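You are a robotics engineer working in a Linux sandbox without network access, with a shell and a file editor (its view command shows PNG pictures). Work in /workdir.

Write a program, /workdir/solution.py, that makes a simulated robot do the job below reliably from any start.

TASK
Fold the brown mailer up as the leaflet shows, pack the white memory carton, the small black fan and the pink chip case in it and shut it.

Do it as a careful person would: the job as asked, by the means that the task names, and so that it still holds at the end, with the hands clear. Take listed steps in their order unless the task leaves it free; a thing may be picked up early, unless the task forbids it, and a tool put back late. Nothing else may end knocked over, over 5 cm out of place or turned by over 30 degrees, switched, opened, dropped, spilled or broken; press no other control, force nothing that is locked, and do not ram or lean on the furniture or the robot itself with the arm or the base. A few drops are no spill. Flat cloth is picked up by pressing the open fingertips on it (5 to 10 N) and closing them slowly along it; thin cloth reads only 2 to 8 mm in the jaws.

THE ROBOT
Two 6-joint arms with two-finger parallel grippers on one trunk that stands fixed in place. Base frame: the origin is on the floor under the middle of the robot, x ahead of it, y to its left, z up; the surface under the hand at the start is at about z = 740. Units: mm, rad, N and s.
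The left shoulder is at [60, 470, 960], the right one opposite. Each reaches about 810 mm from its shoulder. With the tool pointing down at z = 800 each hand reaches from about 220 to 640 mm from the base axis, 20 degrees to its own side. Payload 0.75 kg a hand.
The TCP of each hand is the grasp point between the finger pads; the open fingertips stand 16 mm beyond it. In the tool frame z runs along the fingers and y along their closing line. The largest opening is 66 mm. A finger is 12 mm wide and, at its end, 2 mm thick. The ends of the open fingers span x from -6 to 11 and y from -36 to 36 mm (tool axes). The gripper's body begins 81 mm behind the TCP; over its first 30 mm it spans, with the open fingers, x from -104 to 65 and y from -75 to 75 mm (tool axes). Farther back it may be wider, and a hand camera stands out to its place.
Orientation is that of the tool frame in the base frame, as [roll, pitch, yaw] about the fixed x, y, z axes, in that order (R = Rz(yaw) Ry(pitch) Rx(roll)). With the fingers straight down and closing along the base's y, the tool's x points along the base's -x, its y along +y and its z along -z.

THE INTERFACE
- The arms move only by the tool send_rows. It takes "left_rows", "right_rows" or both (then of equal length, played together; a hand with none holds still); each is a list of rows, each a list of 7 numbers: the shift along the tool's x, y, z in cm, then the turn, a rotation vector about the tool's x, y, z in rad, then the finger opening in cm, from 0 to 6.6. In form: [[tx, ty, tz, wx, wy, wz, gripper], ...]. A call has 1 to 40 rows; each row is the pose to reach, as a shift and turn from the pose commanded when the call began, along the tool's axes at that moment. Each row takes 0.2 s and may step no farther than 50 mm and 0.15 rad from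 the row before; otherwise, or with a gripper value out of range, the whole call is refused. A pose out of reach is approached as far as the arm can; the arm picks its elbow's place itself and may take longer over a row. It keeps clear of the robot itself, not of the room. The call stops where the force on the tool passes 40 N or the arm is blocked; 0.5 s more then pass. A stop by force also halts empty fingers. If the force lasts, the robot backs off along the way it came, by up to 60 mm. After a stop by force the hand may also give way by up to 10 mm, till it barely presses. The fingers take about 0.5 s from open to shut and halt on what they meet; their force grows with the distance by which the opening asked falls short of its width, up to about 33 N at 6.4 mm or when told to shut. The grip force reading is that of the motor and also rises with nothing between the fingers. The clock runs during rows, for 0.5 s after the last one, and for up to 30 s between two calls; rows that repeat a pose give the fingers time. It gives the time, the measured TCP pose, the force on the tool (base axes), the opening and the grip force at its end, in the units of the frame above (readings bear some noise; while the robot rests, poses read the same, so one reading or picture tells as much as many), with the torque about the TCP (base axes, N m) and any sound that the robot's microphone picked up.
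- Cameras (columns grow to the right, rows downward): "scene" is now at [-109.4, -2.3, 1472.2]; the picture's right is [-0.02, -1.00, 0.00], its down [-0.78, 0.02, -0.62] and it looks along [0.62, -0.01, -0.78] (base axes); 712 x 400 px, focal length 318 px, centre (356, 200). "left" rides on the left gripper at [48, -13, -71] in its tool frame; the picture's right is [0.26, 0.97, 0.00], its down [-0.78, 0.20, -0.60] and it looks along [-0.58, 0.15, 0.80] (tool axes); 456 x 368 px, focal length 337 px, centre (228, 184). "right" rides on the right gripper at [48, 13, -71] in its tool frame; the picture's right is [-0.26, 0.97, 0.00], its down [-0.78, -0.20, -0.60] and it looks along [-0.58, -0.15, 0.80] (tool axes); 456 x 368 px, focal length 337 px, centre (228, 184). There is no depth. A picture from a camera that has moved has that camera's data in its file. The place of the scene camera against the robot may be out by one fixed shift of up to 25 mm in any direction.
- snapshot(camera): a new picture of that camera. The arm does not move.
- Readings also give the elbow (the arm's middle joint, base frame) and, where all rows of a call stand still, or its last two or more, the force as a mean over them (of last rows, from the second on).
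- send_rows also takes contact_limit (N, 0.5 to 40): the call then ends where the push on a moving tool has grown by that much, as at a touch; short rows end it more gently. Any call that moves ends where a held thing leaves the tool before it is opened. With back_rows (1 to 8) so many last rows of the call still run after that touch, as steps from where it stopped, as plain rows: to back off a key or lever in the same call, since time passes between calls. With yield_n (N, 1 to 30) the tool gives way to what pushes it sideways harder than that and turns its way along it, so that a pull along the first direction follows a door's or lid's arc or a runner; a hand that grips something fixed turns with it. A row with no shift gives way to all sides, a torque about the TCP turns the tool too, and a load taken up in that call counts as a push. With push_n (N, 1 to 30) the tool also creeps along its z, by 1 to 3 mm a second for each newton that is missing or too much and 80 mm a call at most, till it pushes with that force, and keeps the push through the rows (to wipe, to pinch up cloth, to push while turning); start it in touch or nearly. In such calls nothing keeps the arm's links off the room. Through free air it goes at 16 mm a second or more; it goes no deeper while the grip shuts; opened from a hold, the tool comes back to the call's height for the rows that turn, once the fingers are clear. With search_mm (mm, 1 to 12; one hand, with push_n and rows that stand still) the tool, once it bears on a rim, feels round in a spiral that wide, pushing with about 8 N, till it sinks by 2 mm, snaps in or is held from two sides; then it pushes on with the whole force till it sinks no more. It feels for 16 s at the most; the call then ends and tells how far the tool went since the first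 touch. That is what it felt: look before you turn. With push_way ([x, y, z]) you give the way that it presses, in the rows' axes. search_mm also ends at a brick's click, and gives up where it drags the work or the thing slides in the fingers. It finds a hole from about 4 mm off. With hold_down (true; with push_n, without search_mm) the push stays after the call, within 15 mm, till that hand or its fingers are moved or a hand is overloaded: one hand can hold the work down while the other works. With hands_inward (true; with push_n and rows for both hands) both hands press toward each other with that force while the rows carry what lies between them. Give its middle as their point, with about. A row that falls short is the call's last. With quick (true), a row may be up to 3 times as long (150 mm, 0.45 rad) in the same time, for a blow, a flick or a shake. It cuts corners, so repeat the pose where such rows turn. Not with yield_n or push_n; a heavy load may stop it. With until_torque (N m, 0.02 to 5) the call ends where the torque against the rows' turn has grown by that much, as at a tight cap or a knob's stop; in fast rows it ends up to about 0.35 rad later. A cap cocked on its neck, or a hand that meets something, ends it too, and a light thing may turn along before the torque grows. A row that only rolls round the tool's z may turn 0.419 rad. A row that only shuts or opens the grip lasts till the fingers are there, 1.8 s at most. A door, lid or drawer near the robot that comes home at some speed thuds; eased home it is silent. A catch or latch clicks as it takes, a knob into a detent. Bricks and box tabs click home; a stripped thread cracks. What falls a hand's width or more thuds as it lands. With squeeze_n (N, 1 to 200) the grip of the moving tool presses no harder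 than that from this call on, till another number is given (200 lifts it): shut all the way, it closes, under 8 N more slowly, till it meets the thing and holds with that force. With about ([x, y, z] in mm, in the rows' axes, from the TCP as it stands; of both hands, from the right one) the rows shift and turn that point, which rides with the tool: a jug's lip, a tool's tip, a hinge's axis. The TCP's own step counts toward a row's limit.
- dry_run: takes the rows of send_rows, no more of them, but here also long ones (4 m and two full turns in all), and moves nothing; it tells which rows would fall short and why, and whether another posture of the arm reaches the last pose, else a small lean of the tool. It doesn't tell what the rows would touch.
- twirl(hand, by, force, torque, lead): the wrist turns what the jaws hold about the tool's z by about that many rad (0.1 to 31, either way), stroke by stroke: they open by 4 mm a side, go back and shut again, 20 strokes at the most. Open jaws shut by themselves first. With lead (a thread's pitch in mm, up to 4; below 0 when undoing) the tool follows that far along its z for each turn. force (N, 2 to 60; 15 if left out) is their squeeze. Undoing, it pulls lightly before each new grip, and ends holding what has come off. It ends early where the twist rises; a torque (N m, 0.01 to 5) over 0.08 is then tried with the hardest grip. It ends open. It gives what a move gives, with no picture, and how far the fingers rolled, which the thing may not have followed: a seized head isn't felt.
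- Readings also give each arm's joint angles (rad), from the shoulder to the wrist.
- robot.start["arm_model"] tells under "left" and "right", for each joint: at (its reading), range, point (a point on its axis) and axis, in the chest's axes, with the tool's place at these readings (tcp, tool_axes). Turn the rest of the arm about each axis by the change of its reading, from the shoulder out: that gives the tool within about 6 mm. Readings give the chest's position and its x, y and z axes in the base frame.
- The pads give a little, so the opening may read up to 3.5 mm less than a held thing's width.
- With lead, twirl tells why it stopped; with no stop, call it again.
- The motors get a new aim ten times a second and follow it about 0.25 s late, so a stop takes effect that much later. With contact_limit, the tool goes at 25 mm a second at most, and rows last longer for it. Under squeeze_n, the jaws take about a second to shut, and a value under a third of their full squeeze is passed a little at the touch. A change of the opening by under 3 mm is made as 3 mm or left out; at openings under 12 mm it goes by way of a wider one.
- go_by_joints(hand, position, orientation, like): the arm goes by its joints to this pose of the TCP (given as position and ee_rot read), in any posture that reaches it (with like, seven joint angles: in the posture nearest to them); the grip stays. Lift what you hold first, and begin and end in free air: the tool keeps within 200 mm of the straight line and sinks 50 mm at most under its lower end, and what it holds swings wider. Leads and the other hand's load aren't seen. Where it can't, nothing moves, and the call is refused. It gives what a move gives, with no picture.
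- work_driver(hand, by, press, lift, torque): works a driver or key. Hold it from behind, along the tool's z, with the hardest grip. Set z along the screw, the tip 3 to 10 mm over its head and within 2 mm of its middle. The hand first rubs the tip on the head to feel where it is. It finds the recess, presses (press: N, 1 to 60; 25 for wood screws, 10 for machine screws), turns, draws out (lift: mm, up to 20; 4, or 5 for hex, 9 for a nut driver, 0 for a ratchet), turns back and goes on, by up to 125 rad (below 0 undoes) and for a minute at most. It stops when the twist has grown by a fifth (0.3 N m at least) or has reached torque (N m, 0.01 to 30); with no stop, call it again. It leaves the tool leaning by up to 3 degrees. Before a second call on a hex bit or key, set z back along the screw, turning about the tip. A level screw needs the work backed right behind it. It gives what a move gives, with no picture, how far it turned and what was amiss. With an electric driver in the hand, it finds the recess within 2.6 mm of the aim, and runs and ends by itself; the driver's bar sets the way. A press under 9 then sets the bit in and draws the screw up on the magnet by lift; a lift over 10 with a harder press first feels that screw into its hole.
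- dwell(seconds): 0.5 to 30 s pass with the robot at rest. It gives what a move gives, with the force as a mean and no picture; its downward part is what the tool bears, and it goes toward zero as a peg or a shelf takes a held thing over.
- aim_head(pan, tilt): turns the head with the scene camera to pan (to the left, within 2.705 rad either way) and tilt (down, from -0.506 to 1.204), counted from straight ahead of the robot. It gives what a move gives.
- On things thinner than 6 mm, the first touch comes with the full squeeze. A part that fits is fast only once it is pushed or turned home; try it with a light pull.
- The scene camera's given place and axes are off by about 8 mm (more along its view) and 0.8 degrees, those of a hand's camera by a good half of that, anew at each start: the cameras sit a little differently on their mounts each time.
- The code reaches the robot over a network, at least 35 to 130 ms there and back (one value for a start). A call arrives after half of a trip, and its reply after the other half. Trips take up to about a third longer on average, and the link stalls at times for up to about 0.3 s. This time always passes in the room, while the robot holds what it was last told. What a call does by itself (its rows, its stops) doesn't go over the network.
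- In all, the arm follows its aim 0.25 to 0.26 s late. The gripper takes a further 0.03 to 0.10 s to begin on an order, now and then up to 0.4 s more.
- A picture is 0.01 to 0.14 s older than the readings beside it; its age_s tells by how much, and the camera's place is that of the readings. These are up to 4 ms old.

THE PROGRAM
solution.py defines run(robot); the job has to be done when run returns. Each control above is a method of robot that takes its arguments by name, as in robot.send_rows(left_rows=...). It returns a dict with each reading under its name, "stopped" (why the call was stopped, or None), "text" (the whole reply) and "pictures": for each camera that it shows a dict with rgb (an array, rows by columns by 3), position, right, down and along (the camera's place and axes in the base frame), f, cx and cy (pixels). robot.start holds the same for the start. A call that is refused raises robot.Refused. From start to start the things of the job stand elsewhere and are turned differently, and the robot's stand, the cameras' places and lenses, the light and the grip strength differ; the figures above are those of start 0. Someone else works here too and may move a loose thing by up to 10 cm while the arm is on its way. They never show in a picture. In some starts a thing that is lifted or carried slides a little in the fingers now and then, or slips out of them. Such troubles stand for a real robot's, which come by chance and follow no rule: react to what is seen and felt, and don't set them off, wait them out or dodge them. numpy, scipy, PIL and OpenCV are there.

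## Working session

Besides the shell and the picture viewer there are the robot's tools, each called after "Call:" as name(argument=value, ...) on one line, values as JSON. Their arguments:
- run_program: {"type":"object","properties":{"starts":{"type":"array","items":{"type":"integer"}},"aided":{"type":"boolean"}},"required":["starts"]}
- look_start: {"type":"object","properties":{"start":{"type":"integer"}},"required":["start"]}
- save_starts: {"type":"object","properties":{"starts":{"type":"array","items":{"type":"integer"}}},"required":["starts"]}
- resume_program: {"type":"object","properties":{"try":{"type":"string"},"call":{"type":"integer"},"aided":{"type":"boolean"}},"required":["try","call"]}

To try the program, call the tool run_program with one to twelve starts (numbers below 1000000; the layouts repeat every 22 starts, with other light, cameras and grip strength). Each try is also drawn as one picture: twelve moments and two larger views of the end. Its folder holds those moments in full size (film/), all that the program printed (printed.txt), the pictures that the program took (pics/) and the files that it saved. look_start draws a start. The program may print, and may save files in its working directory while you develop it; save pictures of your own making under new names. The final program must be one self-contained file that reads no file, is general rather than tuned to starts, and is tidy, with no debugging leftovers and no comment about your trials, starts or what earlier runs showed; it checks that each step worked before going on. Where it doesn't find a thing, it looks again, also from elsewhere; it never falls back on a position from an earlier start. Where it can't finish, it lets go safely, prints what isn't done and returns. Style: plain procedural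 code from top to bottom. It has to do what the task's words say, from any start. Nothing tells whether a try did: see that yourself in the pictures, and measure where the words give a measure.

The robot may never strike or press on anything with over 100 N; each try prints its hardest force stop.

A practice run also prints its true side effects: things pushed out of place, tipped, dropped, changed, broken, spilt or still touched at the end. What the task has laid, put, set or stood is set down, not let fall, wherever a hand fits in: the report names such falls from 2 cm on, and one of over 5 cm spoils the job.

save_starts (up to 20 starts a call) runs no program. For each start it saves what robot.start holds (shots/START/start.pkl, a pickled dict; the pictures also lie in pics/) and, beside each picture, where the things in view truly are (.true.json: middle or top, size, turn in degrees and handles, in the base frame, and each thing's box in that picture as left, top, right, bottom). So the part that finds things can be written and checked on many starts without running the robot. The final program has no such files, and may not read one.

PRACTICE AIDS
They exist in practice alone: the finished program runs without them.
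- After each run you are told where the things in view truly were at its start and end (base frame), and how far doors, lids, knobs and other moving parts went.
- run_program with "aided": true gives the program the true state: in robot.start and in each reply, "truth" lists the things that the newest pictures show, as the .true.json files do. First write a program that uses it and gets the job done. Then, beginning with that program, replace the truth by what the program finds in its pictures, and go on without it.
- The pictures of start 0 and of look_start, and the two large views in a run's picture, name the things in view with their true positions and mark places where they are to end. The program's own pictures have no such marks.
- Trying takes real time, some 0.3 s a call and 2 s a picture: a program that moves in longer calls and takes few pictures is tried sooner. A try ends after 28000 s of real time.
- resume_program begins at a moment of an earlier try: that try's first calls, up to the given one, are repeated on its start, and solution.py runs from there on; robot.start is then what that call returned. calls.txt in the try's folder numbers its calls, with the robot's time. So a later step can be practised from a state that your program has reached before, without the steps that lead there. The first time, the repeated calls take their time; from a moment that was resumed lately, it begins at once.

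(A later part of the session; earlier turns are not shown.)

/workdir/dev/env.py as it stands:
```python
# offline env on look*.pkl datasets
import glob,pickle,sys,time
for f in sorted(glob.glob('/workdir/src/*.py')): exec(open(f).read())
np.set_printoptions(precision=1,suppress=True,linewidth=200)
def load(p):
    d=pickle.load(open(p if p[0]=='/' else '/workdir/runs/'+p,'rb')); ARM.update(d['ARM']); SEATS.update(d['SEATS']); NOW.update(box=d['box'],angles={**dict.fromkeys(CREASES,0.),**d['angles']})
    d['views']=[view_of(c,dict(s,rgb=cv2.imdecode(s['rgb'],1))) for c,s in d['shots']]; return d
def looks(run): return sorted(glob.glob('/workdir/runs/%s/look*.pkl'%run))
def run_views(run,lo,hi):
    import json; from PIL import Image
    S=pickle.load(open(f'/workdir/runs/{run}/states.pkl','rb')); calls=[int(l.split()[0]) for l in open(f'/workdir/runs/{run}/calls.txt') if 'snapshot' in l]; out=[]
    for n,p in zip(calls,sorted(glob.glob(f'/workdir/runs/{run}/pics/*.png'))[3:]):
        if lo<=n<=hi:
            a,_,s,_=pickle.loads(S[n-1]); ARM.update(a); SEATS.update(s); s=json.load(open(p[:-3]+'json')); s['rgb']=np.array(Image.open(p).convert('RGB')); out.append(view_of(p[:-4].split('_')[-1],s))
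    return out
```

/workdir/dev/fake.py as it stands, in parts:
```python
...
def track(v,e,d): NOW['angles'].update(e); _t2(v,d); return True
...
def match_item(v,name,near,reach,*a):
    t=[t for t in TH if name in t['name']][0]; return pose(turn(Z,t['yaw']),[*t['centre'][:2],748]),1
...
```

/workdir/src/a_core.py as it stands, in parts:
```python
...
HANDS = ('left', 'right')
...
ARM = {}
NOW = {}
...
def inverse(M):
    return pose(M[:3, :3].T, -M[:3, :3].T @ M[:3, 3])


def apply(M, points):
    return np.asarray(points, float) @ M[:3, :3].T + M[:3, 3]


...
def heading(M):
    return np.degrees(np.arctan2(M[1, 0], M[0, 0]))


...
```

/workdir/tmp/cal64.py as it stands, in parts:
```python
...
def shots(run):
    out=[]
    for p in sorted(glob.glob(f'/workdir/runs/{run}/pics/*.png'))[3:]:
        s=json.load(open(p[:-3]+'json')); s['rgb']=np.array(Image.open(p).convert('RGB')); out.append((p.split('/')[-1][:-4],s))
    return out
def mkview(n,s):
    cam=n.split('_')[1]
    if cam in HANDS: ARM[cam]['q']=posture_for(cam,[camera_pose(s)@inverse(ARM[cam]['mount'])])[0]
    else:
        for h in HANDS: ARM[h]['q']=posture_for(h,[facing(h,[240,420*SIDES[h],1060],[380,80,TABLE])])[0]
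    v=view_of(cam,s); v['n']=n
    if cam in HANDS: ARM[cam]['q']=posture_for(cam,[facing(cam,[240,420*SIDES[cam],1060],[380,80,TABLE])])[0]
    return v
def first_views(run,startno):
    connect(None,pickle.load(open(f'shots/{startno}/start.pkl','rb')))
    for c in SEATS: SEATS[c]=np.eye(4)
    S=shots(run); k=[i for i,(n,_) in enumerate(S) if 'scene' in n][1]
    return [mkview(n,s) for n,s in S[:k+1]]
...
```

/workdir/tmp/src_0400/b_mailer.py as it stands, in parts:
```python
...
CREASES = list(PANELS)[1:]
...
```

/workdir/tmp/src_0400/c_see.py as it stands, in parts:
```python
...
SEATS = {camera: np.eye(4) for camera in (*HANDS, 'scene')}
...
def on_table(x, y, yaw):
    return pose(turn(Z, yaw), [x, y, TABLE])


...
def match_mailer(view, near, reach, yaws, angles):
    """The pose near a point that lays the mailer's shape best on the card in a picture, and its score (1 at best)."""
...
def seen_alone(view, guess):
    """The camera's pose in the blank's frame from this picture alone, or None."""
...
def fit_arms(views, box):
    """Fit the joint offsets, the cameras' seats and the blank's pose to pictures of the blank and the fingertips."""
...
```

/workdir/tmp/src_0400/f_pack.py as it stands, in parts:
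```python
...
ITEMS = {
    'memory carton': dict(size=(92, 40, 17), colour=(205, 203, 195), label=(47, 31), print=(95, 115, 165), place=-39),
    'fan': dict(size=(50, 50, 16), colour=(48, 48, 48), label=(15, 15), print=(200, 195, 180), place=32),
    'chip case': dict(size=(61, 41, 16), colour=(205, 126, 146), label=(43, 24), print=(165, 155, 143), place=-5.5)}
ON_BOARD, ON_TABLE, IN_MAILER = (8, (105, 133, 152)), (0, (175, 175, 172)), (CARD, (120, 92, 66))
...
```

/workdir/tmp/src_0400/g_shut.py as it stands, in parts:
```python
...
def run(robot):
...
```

View /workdir/tmp/a.png

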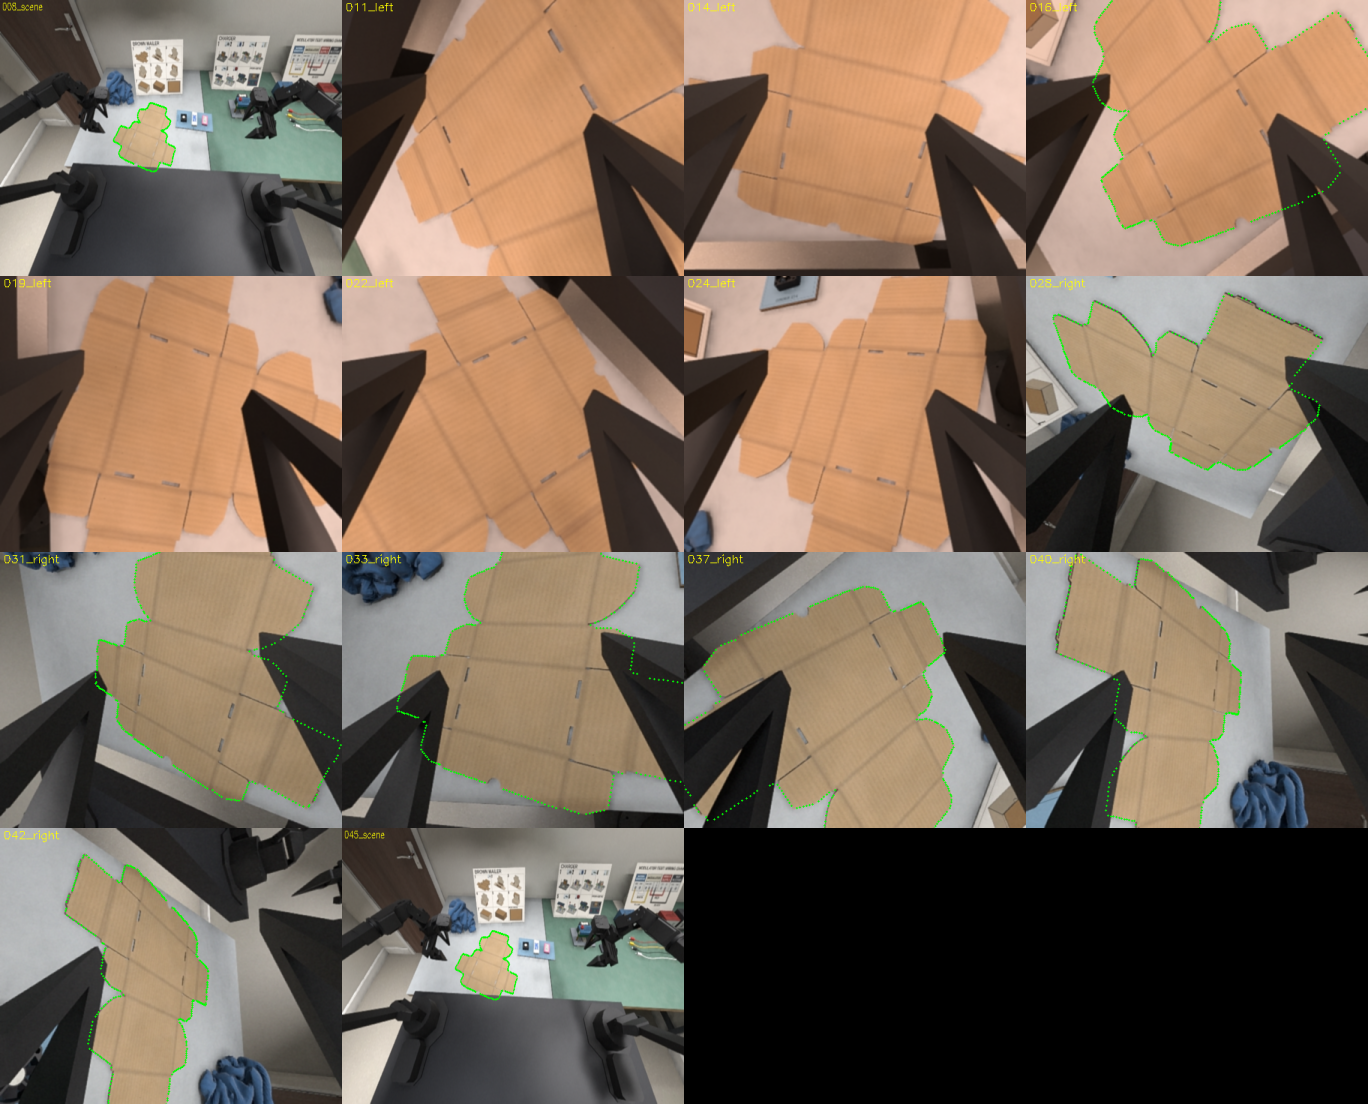

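```bash
cd /workdir; cat > tmp/cast.py <<'E'
import cv2,glob,numpy as np
from scipy.ndimage import gaussian_filter1d
from scipy.signal import find_peaks
from multiprocessing import Pool
def one(run):
    out=[]
    for cam in ('scene','left','right'):
        P=[];G=[]
        for p in sorted(glob.glob(f'{run}/pics/*_{cam}.png'))[:14]:
            rgb=cv2.GaussianBlur(cv2.imread(p)[...,::-1].astype(np.float32),(0,0),.7)
            light,tint=rgb.mean(2),np.log((rgb[...,0]+12)/(rgb[...,2]+12)); b=light>.45*np.percentile(light,80)
            h=gaussian_filter1d(np.histogram(tint[b],np.arange(-.6,1,.01))[0].astype(float),1.5)
            k=find_peaks(h,prominence=.1*h.max())[0]; P.append((k*.01-.595))
        allp=np.concatenate(P); lo=[p[0] for p in P if len(p)>1]; hi=[p[-1] for p in P if len(p)>1]
        out.append('%s %5.2f..%5.2f..%5.2f / %5.2f'%(cam[0],*np.percentile(lo or allp,[10,50,90]),np.median(hi or allp)))
    return run.split('/')[-1],out
with Pool(4) as P:
    for r,o in P.map(one,sorted(glob.glob('runs/08[234]_*')+glob.glob('runs/079_*'))): print(r,' | '.join(o))
E
python3 tmp/cast.py
```

```text
079_start23 s  0.01.. 0.01.. 0.01 /  0.50 | l -0.07..-0.04.. 0.01 /  0.42 | r -0.02..-0.01..-0.01 /  0.40
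079_start28 s -0.07..-0.07..-0.07 /  0.42 | l -0.04.. 0.04.. 0.04 /  0.45 | r  0.03.. 0.04.. 0.04 /  0.44
079_start29 s -0.04..-0.04.. 0.01 /  0.15 | l -0.06.. 0.01.. 0.01 /  0.42 | r -0.26.. 0.03.. 0.03 /  0.43
079_start31 s -0.02..-0.02..-0.02 /  0.16 | l  0.01.. 0.04.. 0.08 /  0.49 | r -0.21.. 0.01.. 0.01 /  0.41
079_start34 s  0.02.. 0.02.. 0.09 /  0.32 | l  0.07.. 0.07.. 0.08 /  0.48 | r  0.01.. 0.01.. 0.08 /  0.48
079_start35 s  0.04.. 0.04.. 0.04 /  0.52 | l  0.02.. 0.02.. 0.02 /  0.44 | r  0.03.. 0.04.. 0.04 /  0.46
079_start36 s -0.10..-0.09..-0.09 /  0.39 | l  0.01.. 0.08.. 0.08 /  0.49 | r  0.05.. 0.06.. 0.06 /  0.46
079_start37 s -0.05..-0.05..-0.05 /  0.28 | l -0.04.. 0.04.. 0.04 /  0.44 | r  0.14.. 0.14.. 0.15 /  0.55
079_start38 s -0.08..-0.08..-0.08 /  0.43 | l -0.07..-0.02.. 0.04 /  0.44 | r -0.16.. 0.07.. 0.07 /  0.46
079_start39 s  0.06.. 0.06.. 0.06 /  0.53 | l  0.08.. 0.08.. 0.08 /  0.51 | r  0.08.. 0.09.. 0.09 /  0.51
079_start40 s -0.13..-0.13..-0.13 /  0.40 | l -0.03.. 0.03.. 0.10 /  0.50 | r  0.02.. 0.02.. 0.03 /  0.43
079_start41 s  0.08.. 0.09.. 0.10 /  0.47 | l  0.04.. 0.04.. 0.05 /  0.45 | r -0.00.. 0.01.. 0.02 /  0.41
082_start22 s -0.07..-0.07..-0.07 /  0.11 | l -0.08.. 0.00.. 0.01 /  0.40 | r -0.22..-0.01..-0.01 /  0.39
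082_start24 s -0.14..-0.14..-0.14 /  0.34 | l -0.06.. 0.01.. 0.02 /  0.42 | r  0.04.. 0.04.. 0.04 /  0.44
082_start25 s -0.09..-0.09..-0.09 /  0.39 | l -0.08..-0.01.. 0.00 /  0.41 | r -0.02..-0.02..-0.02 /  0.39
082_start26 s -0.04..-0.04..-0.04 /  0.44 | l -0.04.. 0.00.. 0.04 /  0.44 | r  0.09.. 0.09.. 0.09 /  0.49
082_start27 s -0.09..-0.09..-0.09 /  0.38 | l -0.03.. 0.02.. 0.02 /  0.43 | r -0.08..-0.07..-0.07 /  0.34
082_start30 s  0.06.. 0.06.. 0.06 /  0.50 | l  0.10.. 0.10.. 0.11 /  0.53 | r  0.12.. 0.12.. 0.13 /  0.55
082_start32 s -0.13..-0.13..-0.13 /  0.41 | l -0.14..-0.08..-0.02 /  0.40 | r -0.06..-0.06..-0.06 /  0.36
082_start33 s -0.10..-0.10..-0.10 /  0.21 | l -0.09..-0.02..-0.02 /  0.38 | r  0.02.. 0.08.. 0.08 /  0.47
082_start37 s -0.05..-0.05..-0.05 /  0.28 | l -0.04.. 0.04.. 0.04 /  0.45 | r  0.14.. 0.14.. 0.15 /  0.55
082_start53 s -0.02..-0.02..-0.02 /  0.16 | l -0.02.. 0.02.. 0.07 /  0.48 | r -0.04..-0.04..-0.04 /  0.36
082_start58 s  0.02.. 0.02.. 0.02 /  0.50 | l -0.01.. 0.06.. 0.07 /  0.48 | r  0.03.. 0.03.. 0.04 /  0.44
082_start60 s -0.08..-0.08..-0.08 /  0.42 | l -0.10..-0.05.. 0.01 /  0.41 | r -0.22..-0.02..-0.02 /  0.39
083_start20 s -0.08..-0.08..-0.08 /  0.10 | l -0.14..-0.09..-0.05 /  0.36 | r -0.33..-0.02..-0.02 /  0.39
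083_start21 s -0.12..-0.12..-0.12 /  0.40 | l -0.14..-0.04..-0.04 /  0.38 | r -0.15.. 0.07.. 0.07 /  0.48
083_start44 s -0.04..-0.04..-0.04 /  0.49 | l -0.08..-0.03.. 0.03 /  0.45 | r -0.22..-0.01..-0.01 /  0.42
083_start45 s -0.10..-0.10..-0.10 /  0.38 | l  0.03.. 0.06.. 0.11 /  0.52 | r  0.04.. 0.05.. 0.05 /  0.45
083_start50 s  0.05.. 0.05.. 0.05 /  0.31 | l  0.06.. 0.06.. 0.06 /  0.46 | r  0.07.. 0.08.. 0.08 /  0.48
083_start51 s -0.15..-0.15..-0.15 /  0.36 | l -0.30..-0.25..-0.19 /  0.23 | r -0.39..-0.08..-0.07 /  0.34
083_start56 s  0.05.. 0.12.. 0.12 /  0.52 | l  0.09.. 0.09.. 0.09 /  0.51 | r  0.04.. 0.04.. 0.04 /  0.46
083_start57 s -0.13..-0.13..-0.13 /  0.05 | l -0.12..-0.08..-0.03 /  0.38 | r -0.01.. 0.01.. 0.01 /  0.42
083_start59 s  0.03.. 0.07.. 0.07 /  0.42 | l  0.10.. 0.11.. 0.11 /  0.50 | r  0.01.. 0.01.. 0.01 /  0.41
083_start61 s -0.01..-0.01..-0.01 /  0.48 | l  0.06.. 0.07.. 0.07 /  0.49 | r  0.06.. 0.06.. 0.07 /  0.49
083_start62 s -0.12..-0.12..-0.12 /  0.36 | l -0.06..-0.03.. 0.02 /  0.43 | r  0.06.. 0.07.. 0.07 /  0.47
083_start63 s -0.07..-0.07..-0.07 /  0.41 | l -0.02.. 0.06.. 0.06 /  0.46 | r  0.01.. 0.02.. 0.02 /  0.42
084_start64 s -0.10..-0.10..-0.10 /  0.38 | l  0.21.. 0.21.. 0.22 /  0.62 | r -0.02..-0.02..-0.02 /  0.39
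084_start65 s -0.04.. 0.05.. 0.05 /  0.41 | l -0.05..-0.04..-0.04 /  0.36 | r -0.17.. 0.03.. 0.04 /  0.44
084_start66 s -0.03..-0.03..-0.03 /  0.30 | l -0.06..-0.02.. 0.02 /  0.43 | r -0.14.. 0.07.. 0.07 /  0.48
084_start67 s -0.02..-0.02..-0.02 /  0.47 | l -0.04..-0.01.. 0.03 /  0.44 | r  0.05.. 0.05.. 0.05 /  0.46
084_start68 s -0.11..-0.11..-0.11 /  0.39 | l -0.11..-0.07..-0.02 /  0.39 | r  0.03.. 0.03.. 0.04 /  0.43
084_start69 s -0.01..-0.01..-0.01 /  0.17 | l -0.07..-0.04..-0.01 /  0.42 | r  0.07.. 0.07.. 0.07 /  0.49
084_start70 s -0.02..-0.02..-0.02 /  0.41 | l -0.07..-0.07..-0.06 /  0.32 | r  0.02.. 0.03.. 0.03 /  0.41
084_start71 s  0.06.. 0.06.. 0.13 /  0.53 | l  0.08.. 0.08.. 0.08 /  0.51 | r  0.07.. 0.08.. 0.08 /  0.50
084_start72 s -0.10..-0.10..-0.10 /  0.39 | l -0.08..-0.08.. 0.01 /  0.41 | r -0.02..-0.02..-0.02 /  0.38
084_start73 s  0.10.. 0.10.. 0.10 /  0.44 | l  0.01.. 0.01.. 0.02 /  0.41 | r -0.22.. 0.05.. 0.05 /  0.45
084_start74 s -0.13..-0.13..-0.13 /  0.37 | l -0.14..-0.09..-0.03 /  0.36 | r  0.03.. 0.03.. 0.03 /  0.42
084_start75 s -0.13..-0.13..-0.13 /  0.36 | l -0.02.. 0.05.. 0.05 /  0.47 | r  0.01.. 0.01.. 0.01 /  0.43
```

```bash
cd /workdir; awk '$1>=225' runs/084_start66/calls.txt | cut -c1-170 | awk '{printf "%s | ", $0} END{print ""}' | sed 's/ s send_rows/r/g; s/ s snapshot/S/g; s/ s go_by_joints/J/g; s/ s dwell/D/g'; ls runs/084_start66/pics/*.png | tail -24 | xargs -n1 basename | tr '\n' ' '; ls runs/084_start66/film
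```

```text
225 513.0r | 226 514.4r | 227 515.6r | 228 518.3r | 229 519.9r | 230 521.1r | 231 522.8r | 232 524.2r | 233 526.7r | 234 526.8S | 235 526.9S | 236 531.0r | 237 532.5r | 238 536.7r | 239 545.3D | 240 547.9r | 241 556.6r | 242 558.5r | 243 560.7r | 244 565.4r | 245 574.0D | 246 577.2r | 247 585.9r | 248 592.6r | 249 592.7S | 250 592.8S | 251 598.6r | 252 600.3r | 253 601.9r | 254 603.7r | 255 608.6r | 256 612.2D | 257 615.7r | 258 618.7r | 259 618.8S | 260 619.0S | 261 625.2r | 262 626.6r | 263 631.5r | 264 632.7r | 265 634.1r | 266 635.5r | 267 636.8r | 268 639.3r | 269 640.6r | 270 642.8r | 271 644.4r | 272 645.9r | 273 647.1r | 274 648.9r | 275 654.4r | 276 654.5S | 277 654.7S | 278 661.4r | 279 662.9r | 280 667.7r | 281 669.0r | 282 670.2r | 283 671.9r | 284 673.4r | 285 676.1r | 286 682.1r | 287 685.8r | 288 687.4r | 289 688.9r | 290 690.1r | 291 691.9r | 292 697.4r | 293 698.2J | 294 698.3S | 295 698.5S | 296 705.1r | 297 706.5r | 298 711.2r | 299 712.5r | 300 713.9r | 301 715.3r | 302 716.5r | 303 718.6r | 304 719.8r | 305 722.0r | 306 723.7r | 307 725.1r | 308 726.5r | 309 728.4r | 310 733.8r | 311 734.0S | 312 734.1S | 313 740.8r | 314 742.2r | 315 746.9r | 316 748.1r | 317 749.5r | 318 751.0r | 319 752.2r | 320 754.2r | 321 755.5r | 322 757.7r | 323 759.3r | 324 760.8r | 325 762.2r | 326 764.0r | 327 769.5r | 328 769.6S | 329 769.7S | 330 773.9r | 331 775.3r | 332 776.8r | 333 778.4r | 334 779.4r | 335 781.1r | 336 786.3r | 337 787.2J | 
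201_right.png 202_scene.png 212_right.png 213_scene.png 227_right.png 228_scene.png 239_right.png 240_scene.png 243_right.png 244_scene.png 268_left.png 269_scene.png 285_left.png 286_scene.png 295_left.png 296_scene.png 313_left.png 314_scene.png 332_left.png 333_scene.png 349_left.png 350_scene.png 366_left.png 367_scene.png 00_0s.png
01_52s.png
02_92s.png
03_134s.png
04_197s.png
05_264s.png
06_369s.png
07_474s.png
08_527s.png
09_619s.png
10_690s.png
11_787s.png
```

View /workdir/runs/084_start66/film.png

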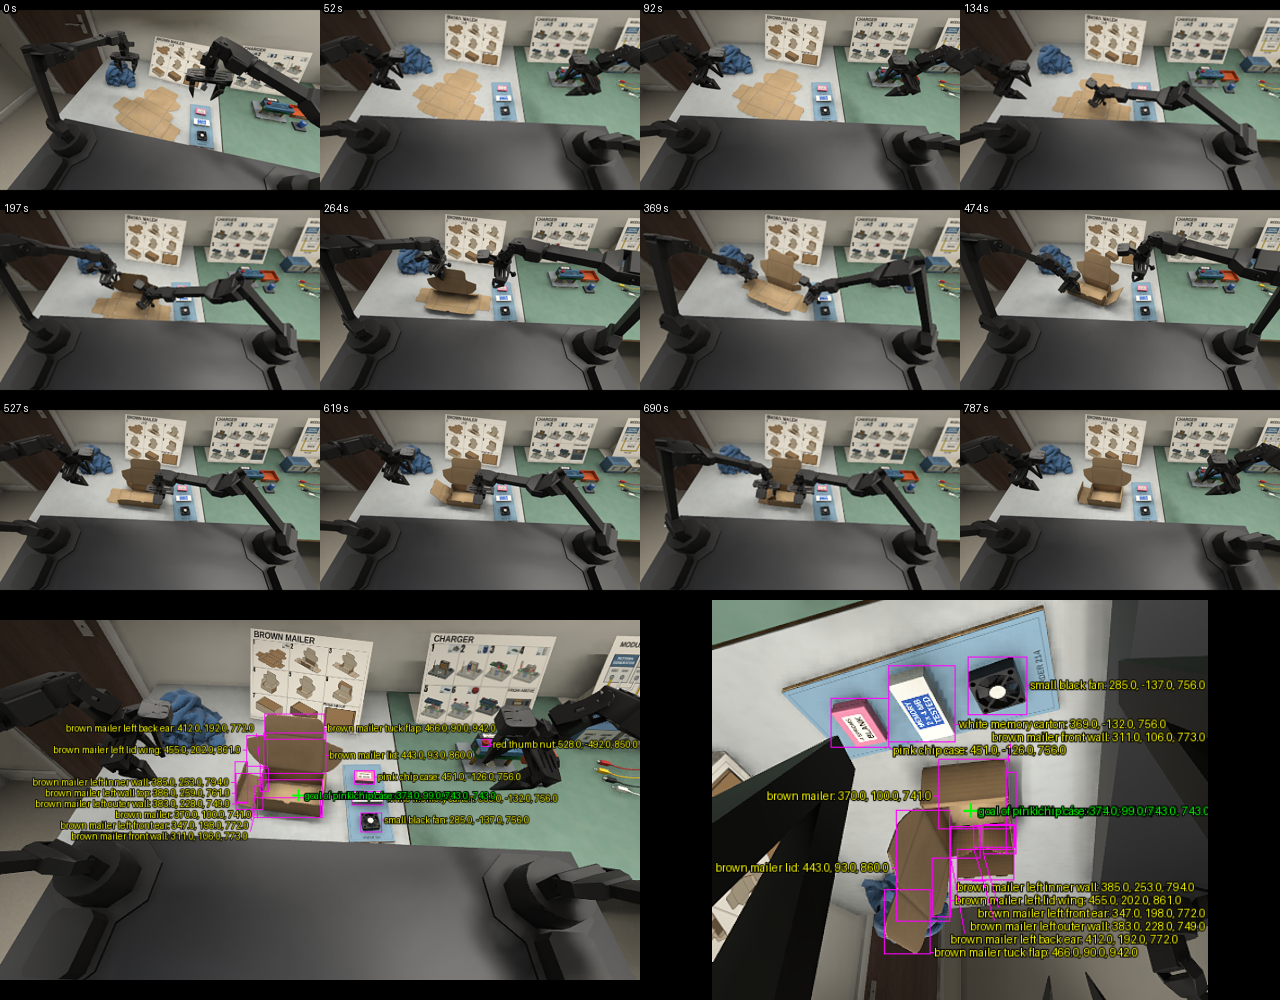

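```bash
cd /workdir; python3 - <<'E'
import cv2,numpy as np
R='runs/084_start66/pics/'
L=[cv2.imread(R+'%d_left.png'%n)[::-1,::-1] for n in (285,295,313,332,349,366)]
S=[cv2.resize(cv2.imread(R+'%d_scene.png'%(n+1))[100:260,220:418],(456,368),interpolation=cv2.INTER_CUBIC) for n in (285,295,313,332,349,366)]
im=np.vstack([np.hstack(L[1:4]),np.hstack(S[1:4]),np.hstack([L[4],L[5],S[5]])]); cv2.imwrite('tmp/a.png',(255*(im/255.)**.7).astype(np.uint8))
E
grep -hE "roll_side|HEARD|lock_wall" runs/083_start51/out.txt | cut -c1-150 | tail -42
```

```text
194 roll_side:6 r -1,-264,119 g65.8/0 F8,7,-2  
196 roll_side:7e0.4 r -0,-248,68 g65.8/0 F-7,-7,1  
197 roll_side:8 r 2,-84,61 g65.5/0 F2,3,6  
198 roll_side:10 r 1,-79,55 g53.4/0 F-9,-14,3  
199 roll_side:10 r -0,-79,40 g46.6/1 F-1,-1,5  
200 roll_side:10 r 0,-80,28 g37.4/0 F-0,-1,5  
201 STOP roll_side:10 stopped in row 3 (right hand): the held thing left the tool; the commanded pose is now the []
202 roll_side:10 r 1,-84,22 g29.0/1 F8,14,-2  
202 roll_side:10 r 1,-84,22 g29.0/1 F8,14,-2  
203 roll_side:11 r 2,-93,27 g8.5/20 F6,11,-4  
204 roll_side:12 r 2,-93,27 g8.4/19 F7,10,-3  
205 roll_side:15 r 2,-93,26 g8.5/19 F1,-0,19  
206 roll_side:15 r 2,-93,26 g8.5/20 F-8,-12,22  
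207 roll_side:16 r 1,-93,26 g8.5/20 F4,5,-5  
208 lock_wall:9 r 1,-94,28 g50.4/0 F0,-0,-4  
209 lock_wall:10 r -1,-95,123 g50.4/0 F-1,-1,-4  
213 LOOK 14 lock_wall:11 t489 (361,94,1) was  Ro=86 Rt=81 Ri=98 Rf=90 Rb=90 | err   True 3s
214 roll_side:6 r -1,-263,118 g66.0/0 F-7,-6,-0  
215 roll_side:7e0.8 r -1,-248,68 g66.0/0 F-3,-4,1  
216 roll_side:8 r -2,-84,55 g66.0/0 F3,3,2  
217 roll_side:10 r -2,-81,49 g54.0/0 F-9,-13,0  
218 HEARD heard: click, click
218 roll_side:10 r -1,-81,37 g46.2/1 F1,2,5  
219 roll_side:10 r -0,-84,22 g38.2/0 F3,4,2  
220 roll_side:10 r 0,-87,18 g30.2/0 F10,14,-4  
221 roll_side:11 r 1,-97,18 g8.4/28 F10,14,-3  
222 roll_side:12 r 1,-97,18 g8.4/28 F9,11,-3  
223 roll_side:16 r 1,-97,18 g8.4/28 F9,10,-3  
256 roll_side:6 l 0,264,120 g66.0/0 F-8,2,1  
257 roll_side:7e1.4 l 1,249,68 g66.0/0 F2,0,4  
258 roll_side:8 l 1,84,56 g65.9/0 F3,-1,4  
259 roll_side:10 l 1,80,52 g53.6/0 F-7,6,6  
260 roll_side:10 l 1,80,37 g45.7/0 F3,-1,5  
261 roll_side:10 l 2,83,26 g38.2/2 F1,-1,6  
262 roll_side:10 l 3,88,20 g28.9/2 F2,-1,7  
263 roll_side:11 l 2,98,23 g8.3/24 F9,-3,-2  
264 roll_side:12 l 2,98,23 g8.3/25 F8,-3,-4  
265 HEARD heard: click, click
265 roll_side:15 l 1,98,17 g9.2/5 F3,1,10  
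266 roll_side:16 l -0,98,21 g8.3/28 F4,0,-7  
```

View /workdir/tmp/a.png

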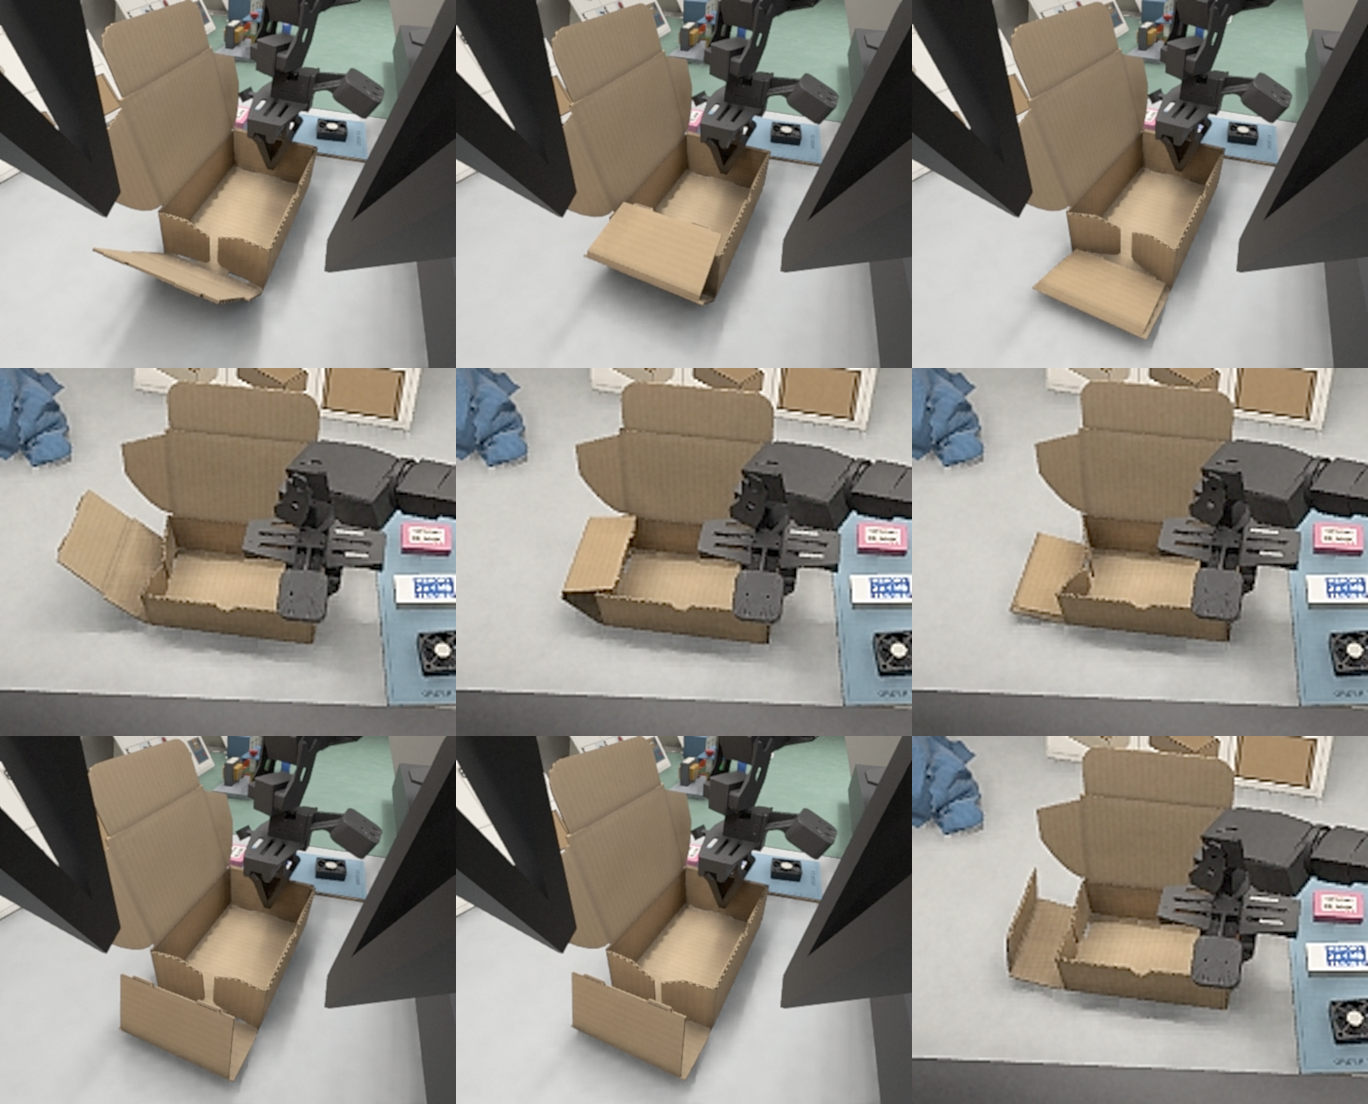

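```bash
cd /workdir; awk '$1>=405' runs/084_start69/calls.txt | cut -c1-170 | awk '{printf "%s|", $0} END{print ""}' | sed 's/ s send_rows/r/g; s/ s snapshot/S/g; s/ s go_by_joints/J/g; s/ s dwell/D/g'; ls runs/084_start69/pics/*.png | tail -28 | xargs -n1 basename | tr '\n' ' '; python3 - <<'E'
import cv2,numpy as np,glob
F=sorted(glob.glob('runs/084_start69/pics/*.png'))[-23:]
T=[]
for f in F:
    im=cv2.imread(f)
    im=cv2.resize(im[100:260,235:433],(285,230),interpolation=cv2.INTER_CUBIC) if 'scene' in f else cv2.resize(im[::-1,::-1],(285,230),interpolation=cv2.INTER_AREA)
    im=(255*(im/255.)**.7).astype(np.uint8); cv2.putText(im,f.split('/')[-1][:-4],(4,14),0,.5,(0,255,255),1); T.append(im)
while len(T)%5: T.append(T[0]*0)
cv2.imwrite('tmp/a.png',np.vstack([np.hstack(T[i:i+5]) for i in range(0,len(T),5)]))
E
```

```text
405 839.2S|406 839.3S|407 842.5r|408 844.2r|409 845.8r|410 847.1r|411 849.4r|412 850.6r|413 853.1r|414 858.9r|415 859.0S|416 859.0S|417 859.1S|418 862.5r|419 864.0r|420 865.6r|421 867.1r|422 870.5r|423 871.9r|424 876.2r|425 886.8D|426 889.4r|427 893.0r|428 893.0S|429 893.1S|430 896.7r|431 898.3r|432 899.4r|433 901.6r|434 901.6S|435 901.7S|436 901.8S|437 905.4r|438 907.0r|439 908.5r|440 909.7r|441 913.7r|442 915.1r|443 915.9r|444 920.4r|445 931.0D|446 933.5r|447 938.3r|448 938.4S|449 938.4S|450 942.7r|451 944.0r|452 945.6r|453 948.2r|454 949.8r|455 949.8S|456 949.9S|457 949.9S|458 954.7r|459 956.2r|460 958.6r|461 960.4r|462 962.1r|463 964.5r|464 966.9r|465 969.9r|466 971.5r|467 976.0r|468 979.4r|469 980.8r|470 982.0r|471 983.5r|472 989.1r|473 989.2S|474 989.2S|475 995.7r|476 996.8r|477 997.8r|478 998.6r|479 1003.8r|480 1004.9r|481 1006.5r|482 1009.0r|483 1010.6r|484 1012.8r|485 1016.2r|486 1020.2r|487 1020.2S|488 1020.3S|489 1020.4S|490 1027.1r|491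 1031.3r|492 1032.9r|493 1035.8r|494 1035.9S|495 1036.0S|496 1036.0S|497 1040.1r|498 1044.3r|499 1045.8r|500 1048.8r|501 1048.9S|502 1048.9S|503 1049.0S|504 1053.0r|505 1057.2r|506 1058.7r|507 1061.7r|508 1062.9r|509 1062.9S|510 1063.0S|511 1063.1S|512 1067.2r|513 1070.9r|514 1072.3r|515 1075.3r|516 1076.0J|517 1076.1S|518 1076.2S|519 1076.2S|520 1078.6r|521 1079.9r|522 1081.1r|523 1082.4r|524 1084.4r|525 1087.2r|526 1087.9J|
455_scene.png 466_left.png 467_scene.png 472_left.png 473_right.png 474_scene.png 486_right.png 487_scene.png 493_left.png 494_right.png 495_scene.png 511_left.png 512_scene.png 525_left.png 526_right.png 527_scene.png 532_left.png 533_right.png 534_scene.png 539_left.png 540_right.png 541_scene.png 547_left.png 548_right.png 549_scene.png 555_left.png 556_right.png 557_scene.png 
```

View /workdir/tmp/a.png

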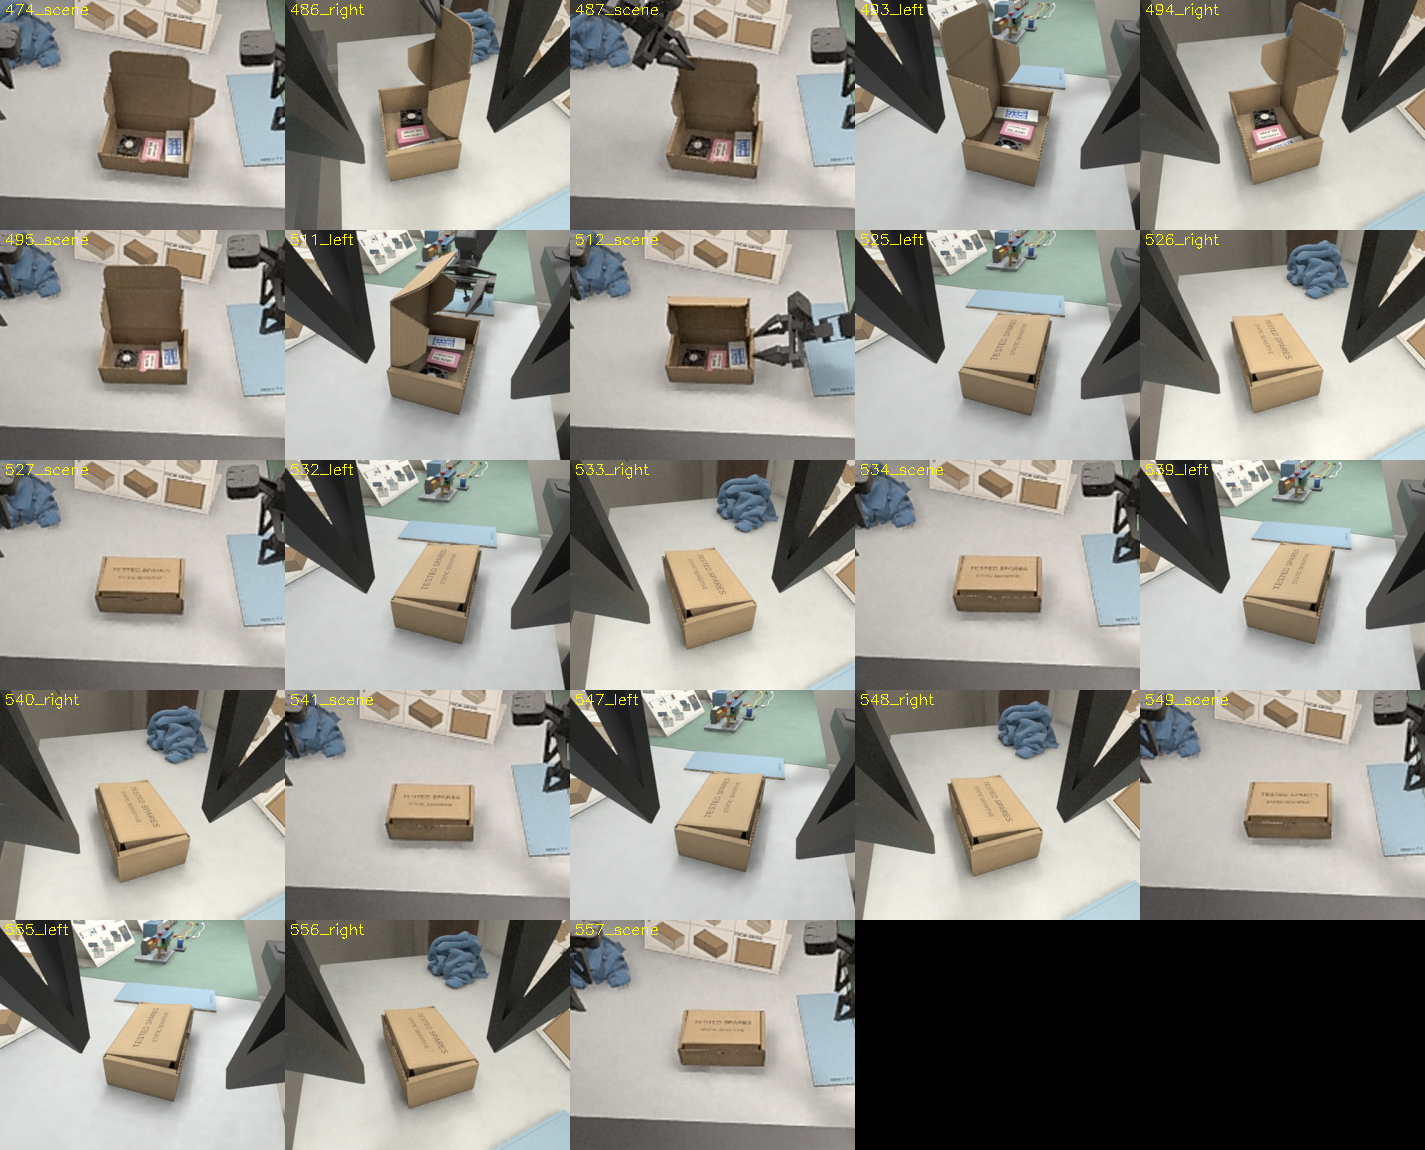

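```bash
cd /workdir; ls runs/084_start69/pics/*.png | tail -48 | head -22| xargs -n1 basename | tr '\n' ' '; python3 - <<'E'
import cv2,numpy as np,glob
R='runs/084_start69/pics/'
F=sorted(glob.glob(R+'*_right.png')); print([f[-13:-4] for f in F[-16:]])
def g(n,c=None):
    im=cv2.imread(R+n+'.png')
    if 'scene' in n: im=cv2.resize(im[150:250,285:409],(456,368),interpolation=cv2.INTER_CUBIC)
    else:
        im=im[::-1,::-1]
        if c: im=cv2.resize(im[c[1]:c[1]+184,c[0]:c[0]+228],(456,368),interpolation=cv2.INTER_CUBIC)
    im=(255*(im/255.)**.6).astype(np.uint8); cv2.putText(im,n,(4,14),0,.5,(0,255,255),1); return im
names=[f.split('/')[-1][:-4] for f in sorted(glob.glob(R+'*.png'))]
k=names.index('455_scene'); print(names[k-12:k+1])
cv2.imwrite('tmp/a.png',np.vstack([np.hstack([g('493_left',(120,110)),g('494_right',(110,110)),g('495_scene')]),np.hstack([g('511_left',(120,120)),g('512_scene'),g('526_right',(110,110))])]))
E
```

```text
348_left.png 349_right.png 350_scene.png 353_scene.png 356_right.png 365_scene.png 376_right.png 378_scene.png 381_right.png 391_scene.png 403_right.png 418_scene.png 421_right.png 430_scene.png 439_right.png 442_left.png 443_right.png 444_scene.png 453_left.png 454_right.png 455_scene.png 466_left.png ['356_right', '376_right', '381_right', '403_right', '421_right', '439_right', '443_right', '454_right', '473_right', '486_right', '494_right', '526_right', '533_right', '540_right', '548_right', '556_right']
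['381_right', '391_scene', '403_right', '418_scene', '421_right', '430_scene', '439_right', '442_left', '443_right', '444_scene', '453_left', '454_right', '455_scene']
```

View /workdir/tmp/a.png

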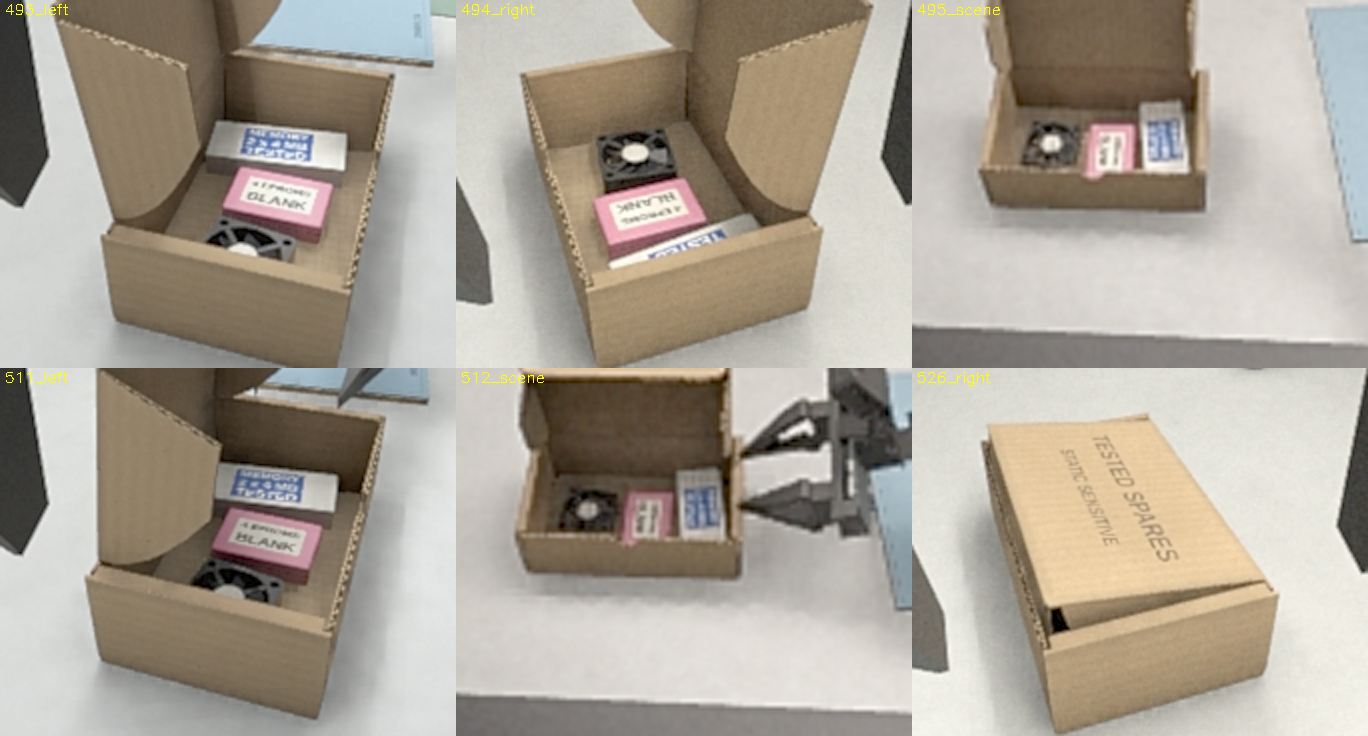

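```bash
cd /workdir; cat > tmp/m69.py <<'E'
__name__='x'
exec(open('tmp/cal64.py').read())
def recal(run,no):
    V=first_views(run,no); box,score=match_mailer(V[0],[380,100],280,range(-180,180,5),{})
    for v in V: v['alone']=seen_alone(v,box)
    (o,s,NOW['box']),ok=fit_arms([v for v in V if v['alone'] is not None],box); SEATS.update(s)
    for h in HANDS: ARM[h]['offset']=o[h]
    print('cal',ok,NOW['box'][:2,3],heading(NOW['box']),[np.degrees(o[h]) for h in HANDS]); return dict(shots(run))
def vs(S,*names): return [mkview(n,S[n]) for n in names]
CLOSED={'front':89,'back':89,'lid':-10,**{s+' '+k:a for s in HANDS for k,a in (('outer',90),('top',82),('inner',98),('front ear',90),('back ear',90))}}
def show(tag): print(tag,NOW['box'][:2,3],round(heading(NOW['box']),1),{k:round(a) for k,a in NOW['angles'].items() if k in('lid','tuck','back','front') or 'wing' in k or k.split()[-1] in SHOW})
SHOW=()
def items(v):
    for name in ITEMS:
        item,score=match_item(v,name,NOW['box'][:3,3],70,[IN_MAILER]); q=apply(inverse(NOW['box']),item[:3,3])
        print('   ',v['n'],name,'%.2f (%4.1f,%4.1f,%4.0f)'%(score,q[0],q[1],(heading(inverse(NOW['box'])@item)+90)%180-90))
if '69' in sys.argv:
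    S=recal('084_start69',69); NOW['angles'].update(CLOSED); NOW['box']=on_table(360,80,44)
    print(track(vs(S,'348_left','349_right','350_scene'),{},CREASES)); show('before packing')
    for n in ('376_right','403_right','439_right'): items(vs(S,n)[0])
    print(track(vs(S,'442_left','443_right','444_scene'),{},['lid'])); show('after packing'); items(vs(S,'439_right')[0])
    NOW['box']=on_table(408,96,0); NOW['angles'].update({'left wing':90,'right wing':90})
    V=vs(S,'493_left','494_right','495_scene'); print(track(V,{},['lid','left wing','right wing'])); show('wings'); [items(v) for v in V]
E
python3 tmp/m69.py 69; for f in runs/08[23]*/out.txt; do grep -E "LOOK.*fold_wing:" $f | sed -E 's/.*(Lw=[0-9-]+|Rw=[0-9-]+) \|.*/\1/' | tr '\n' ' '; done
```

```text
cal True [407.6 189.4] 1.2830084855449687e-05 [array([-1.8, -0.2,  0.3,  5.6, -0.5,  2.8]), array([ 0.9,  0.3, -0.2, -3.2,  0.8, -0.2])]
True
before packing [357.1  82. ] 42.6 {'front': 88, 'back': 90, 'lid': -15, 'tuck': 0, 'left wing': -1, 'right wing': -6}
    376_right memory carton 0.79 ( 8.9,-37.3,   0)
    376_right fan 0.38 ( 8.8,-33.0, -90)
    376_right chip case 0.23 (21.7,-36.7, -88)
    403_right memory carton 0.63 (10.7,-37.8,   0)
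    403_right fan 0.79 ( 2.4,29.8, -90)
    403_right chip case 0.22 (-1.3,-37.1,  72)
    439_right memory carton 0.61 (11.9,-59.5,   7)
    439_right fan 0.70 ( 6.2,49.7,  82)
    439_right chip case 0.91 (-1.9,-8.0,   0)
True
after packing [359.2  85.4] 42.7 {'front': 88, 'back': 90, 'lid': -15, 'tuck': -1, 'left wing': -1, 'right wing': -6}
    439_right memory carton 0.61 ( 7.7,-60.7,   7)
    439_right fan 0.69 ( 3.3,48.4,  82)
    439_right chip case 0.91 (-6.1,-9.3,   0)
True
wings [402.5  90.2] 0.6 {'front': 89, 'back': 90, 'lid': -8, 'tuck': -1, 'left wing': 90, 'right wing': 97}
    493_left memory carton 0.69 ( 7.9,-59.1,   6)
    493_left fan 0.38 ( 8.0,-54.5, -87)
    493_left chip case 0.82 (-4.3,-8.6,  -1)
    494_right memory carton 0.32 ( 0.8,32.6,  -7)
    494_right fan 0.59 ( 3.9,48.4, -11)
    494_right chip case 0.83 (-4.3,-8.8,  -1)
    495_scene memory carton 0.69 (12.3,-59.1,   6)
    495_scene fan 0.59 ( 4.5,47.6,  86)
    495_scene chip case 0.62 (-2.1,-9.4,  -1)
Lw=95 Rw=88 Lw=94 Rw=92 Lw=92 Rw=92 Lw=95 Rw=90 Lw=94 Rw=93 Lw=94 Rw=88 Lw=95 Rw=94 Lw=93 Rw=91 Lw=94 Rw=89 Lw=93 Rw=90 Lw=95 Rw=90 Lw=93 Rw=99 Lw=94 Rw=90 Lw=96 Rw=91 Lw=94 Rw=90 Lw=92 Rw=91 Lw=95 Rw=91 Lw=94 Rw=92 Lw=95 Rw=96 Lw=92 Rw=89 Lw=92 Rw=93 Lw=94 Rw=92 Lw=92 Rw=92 
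```

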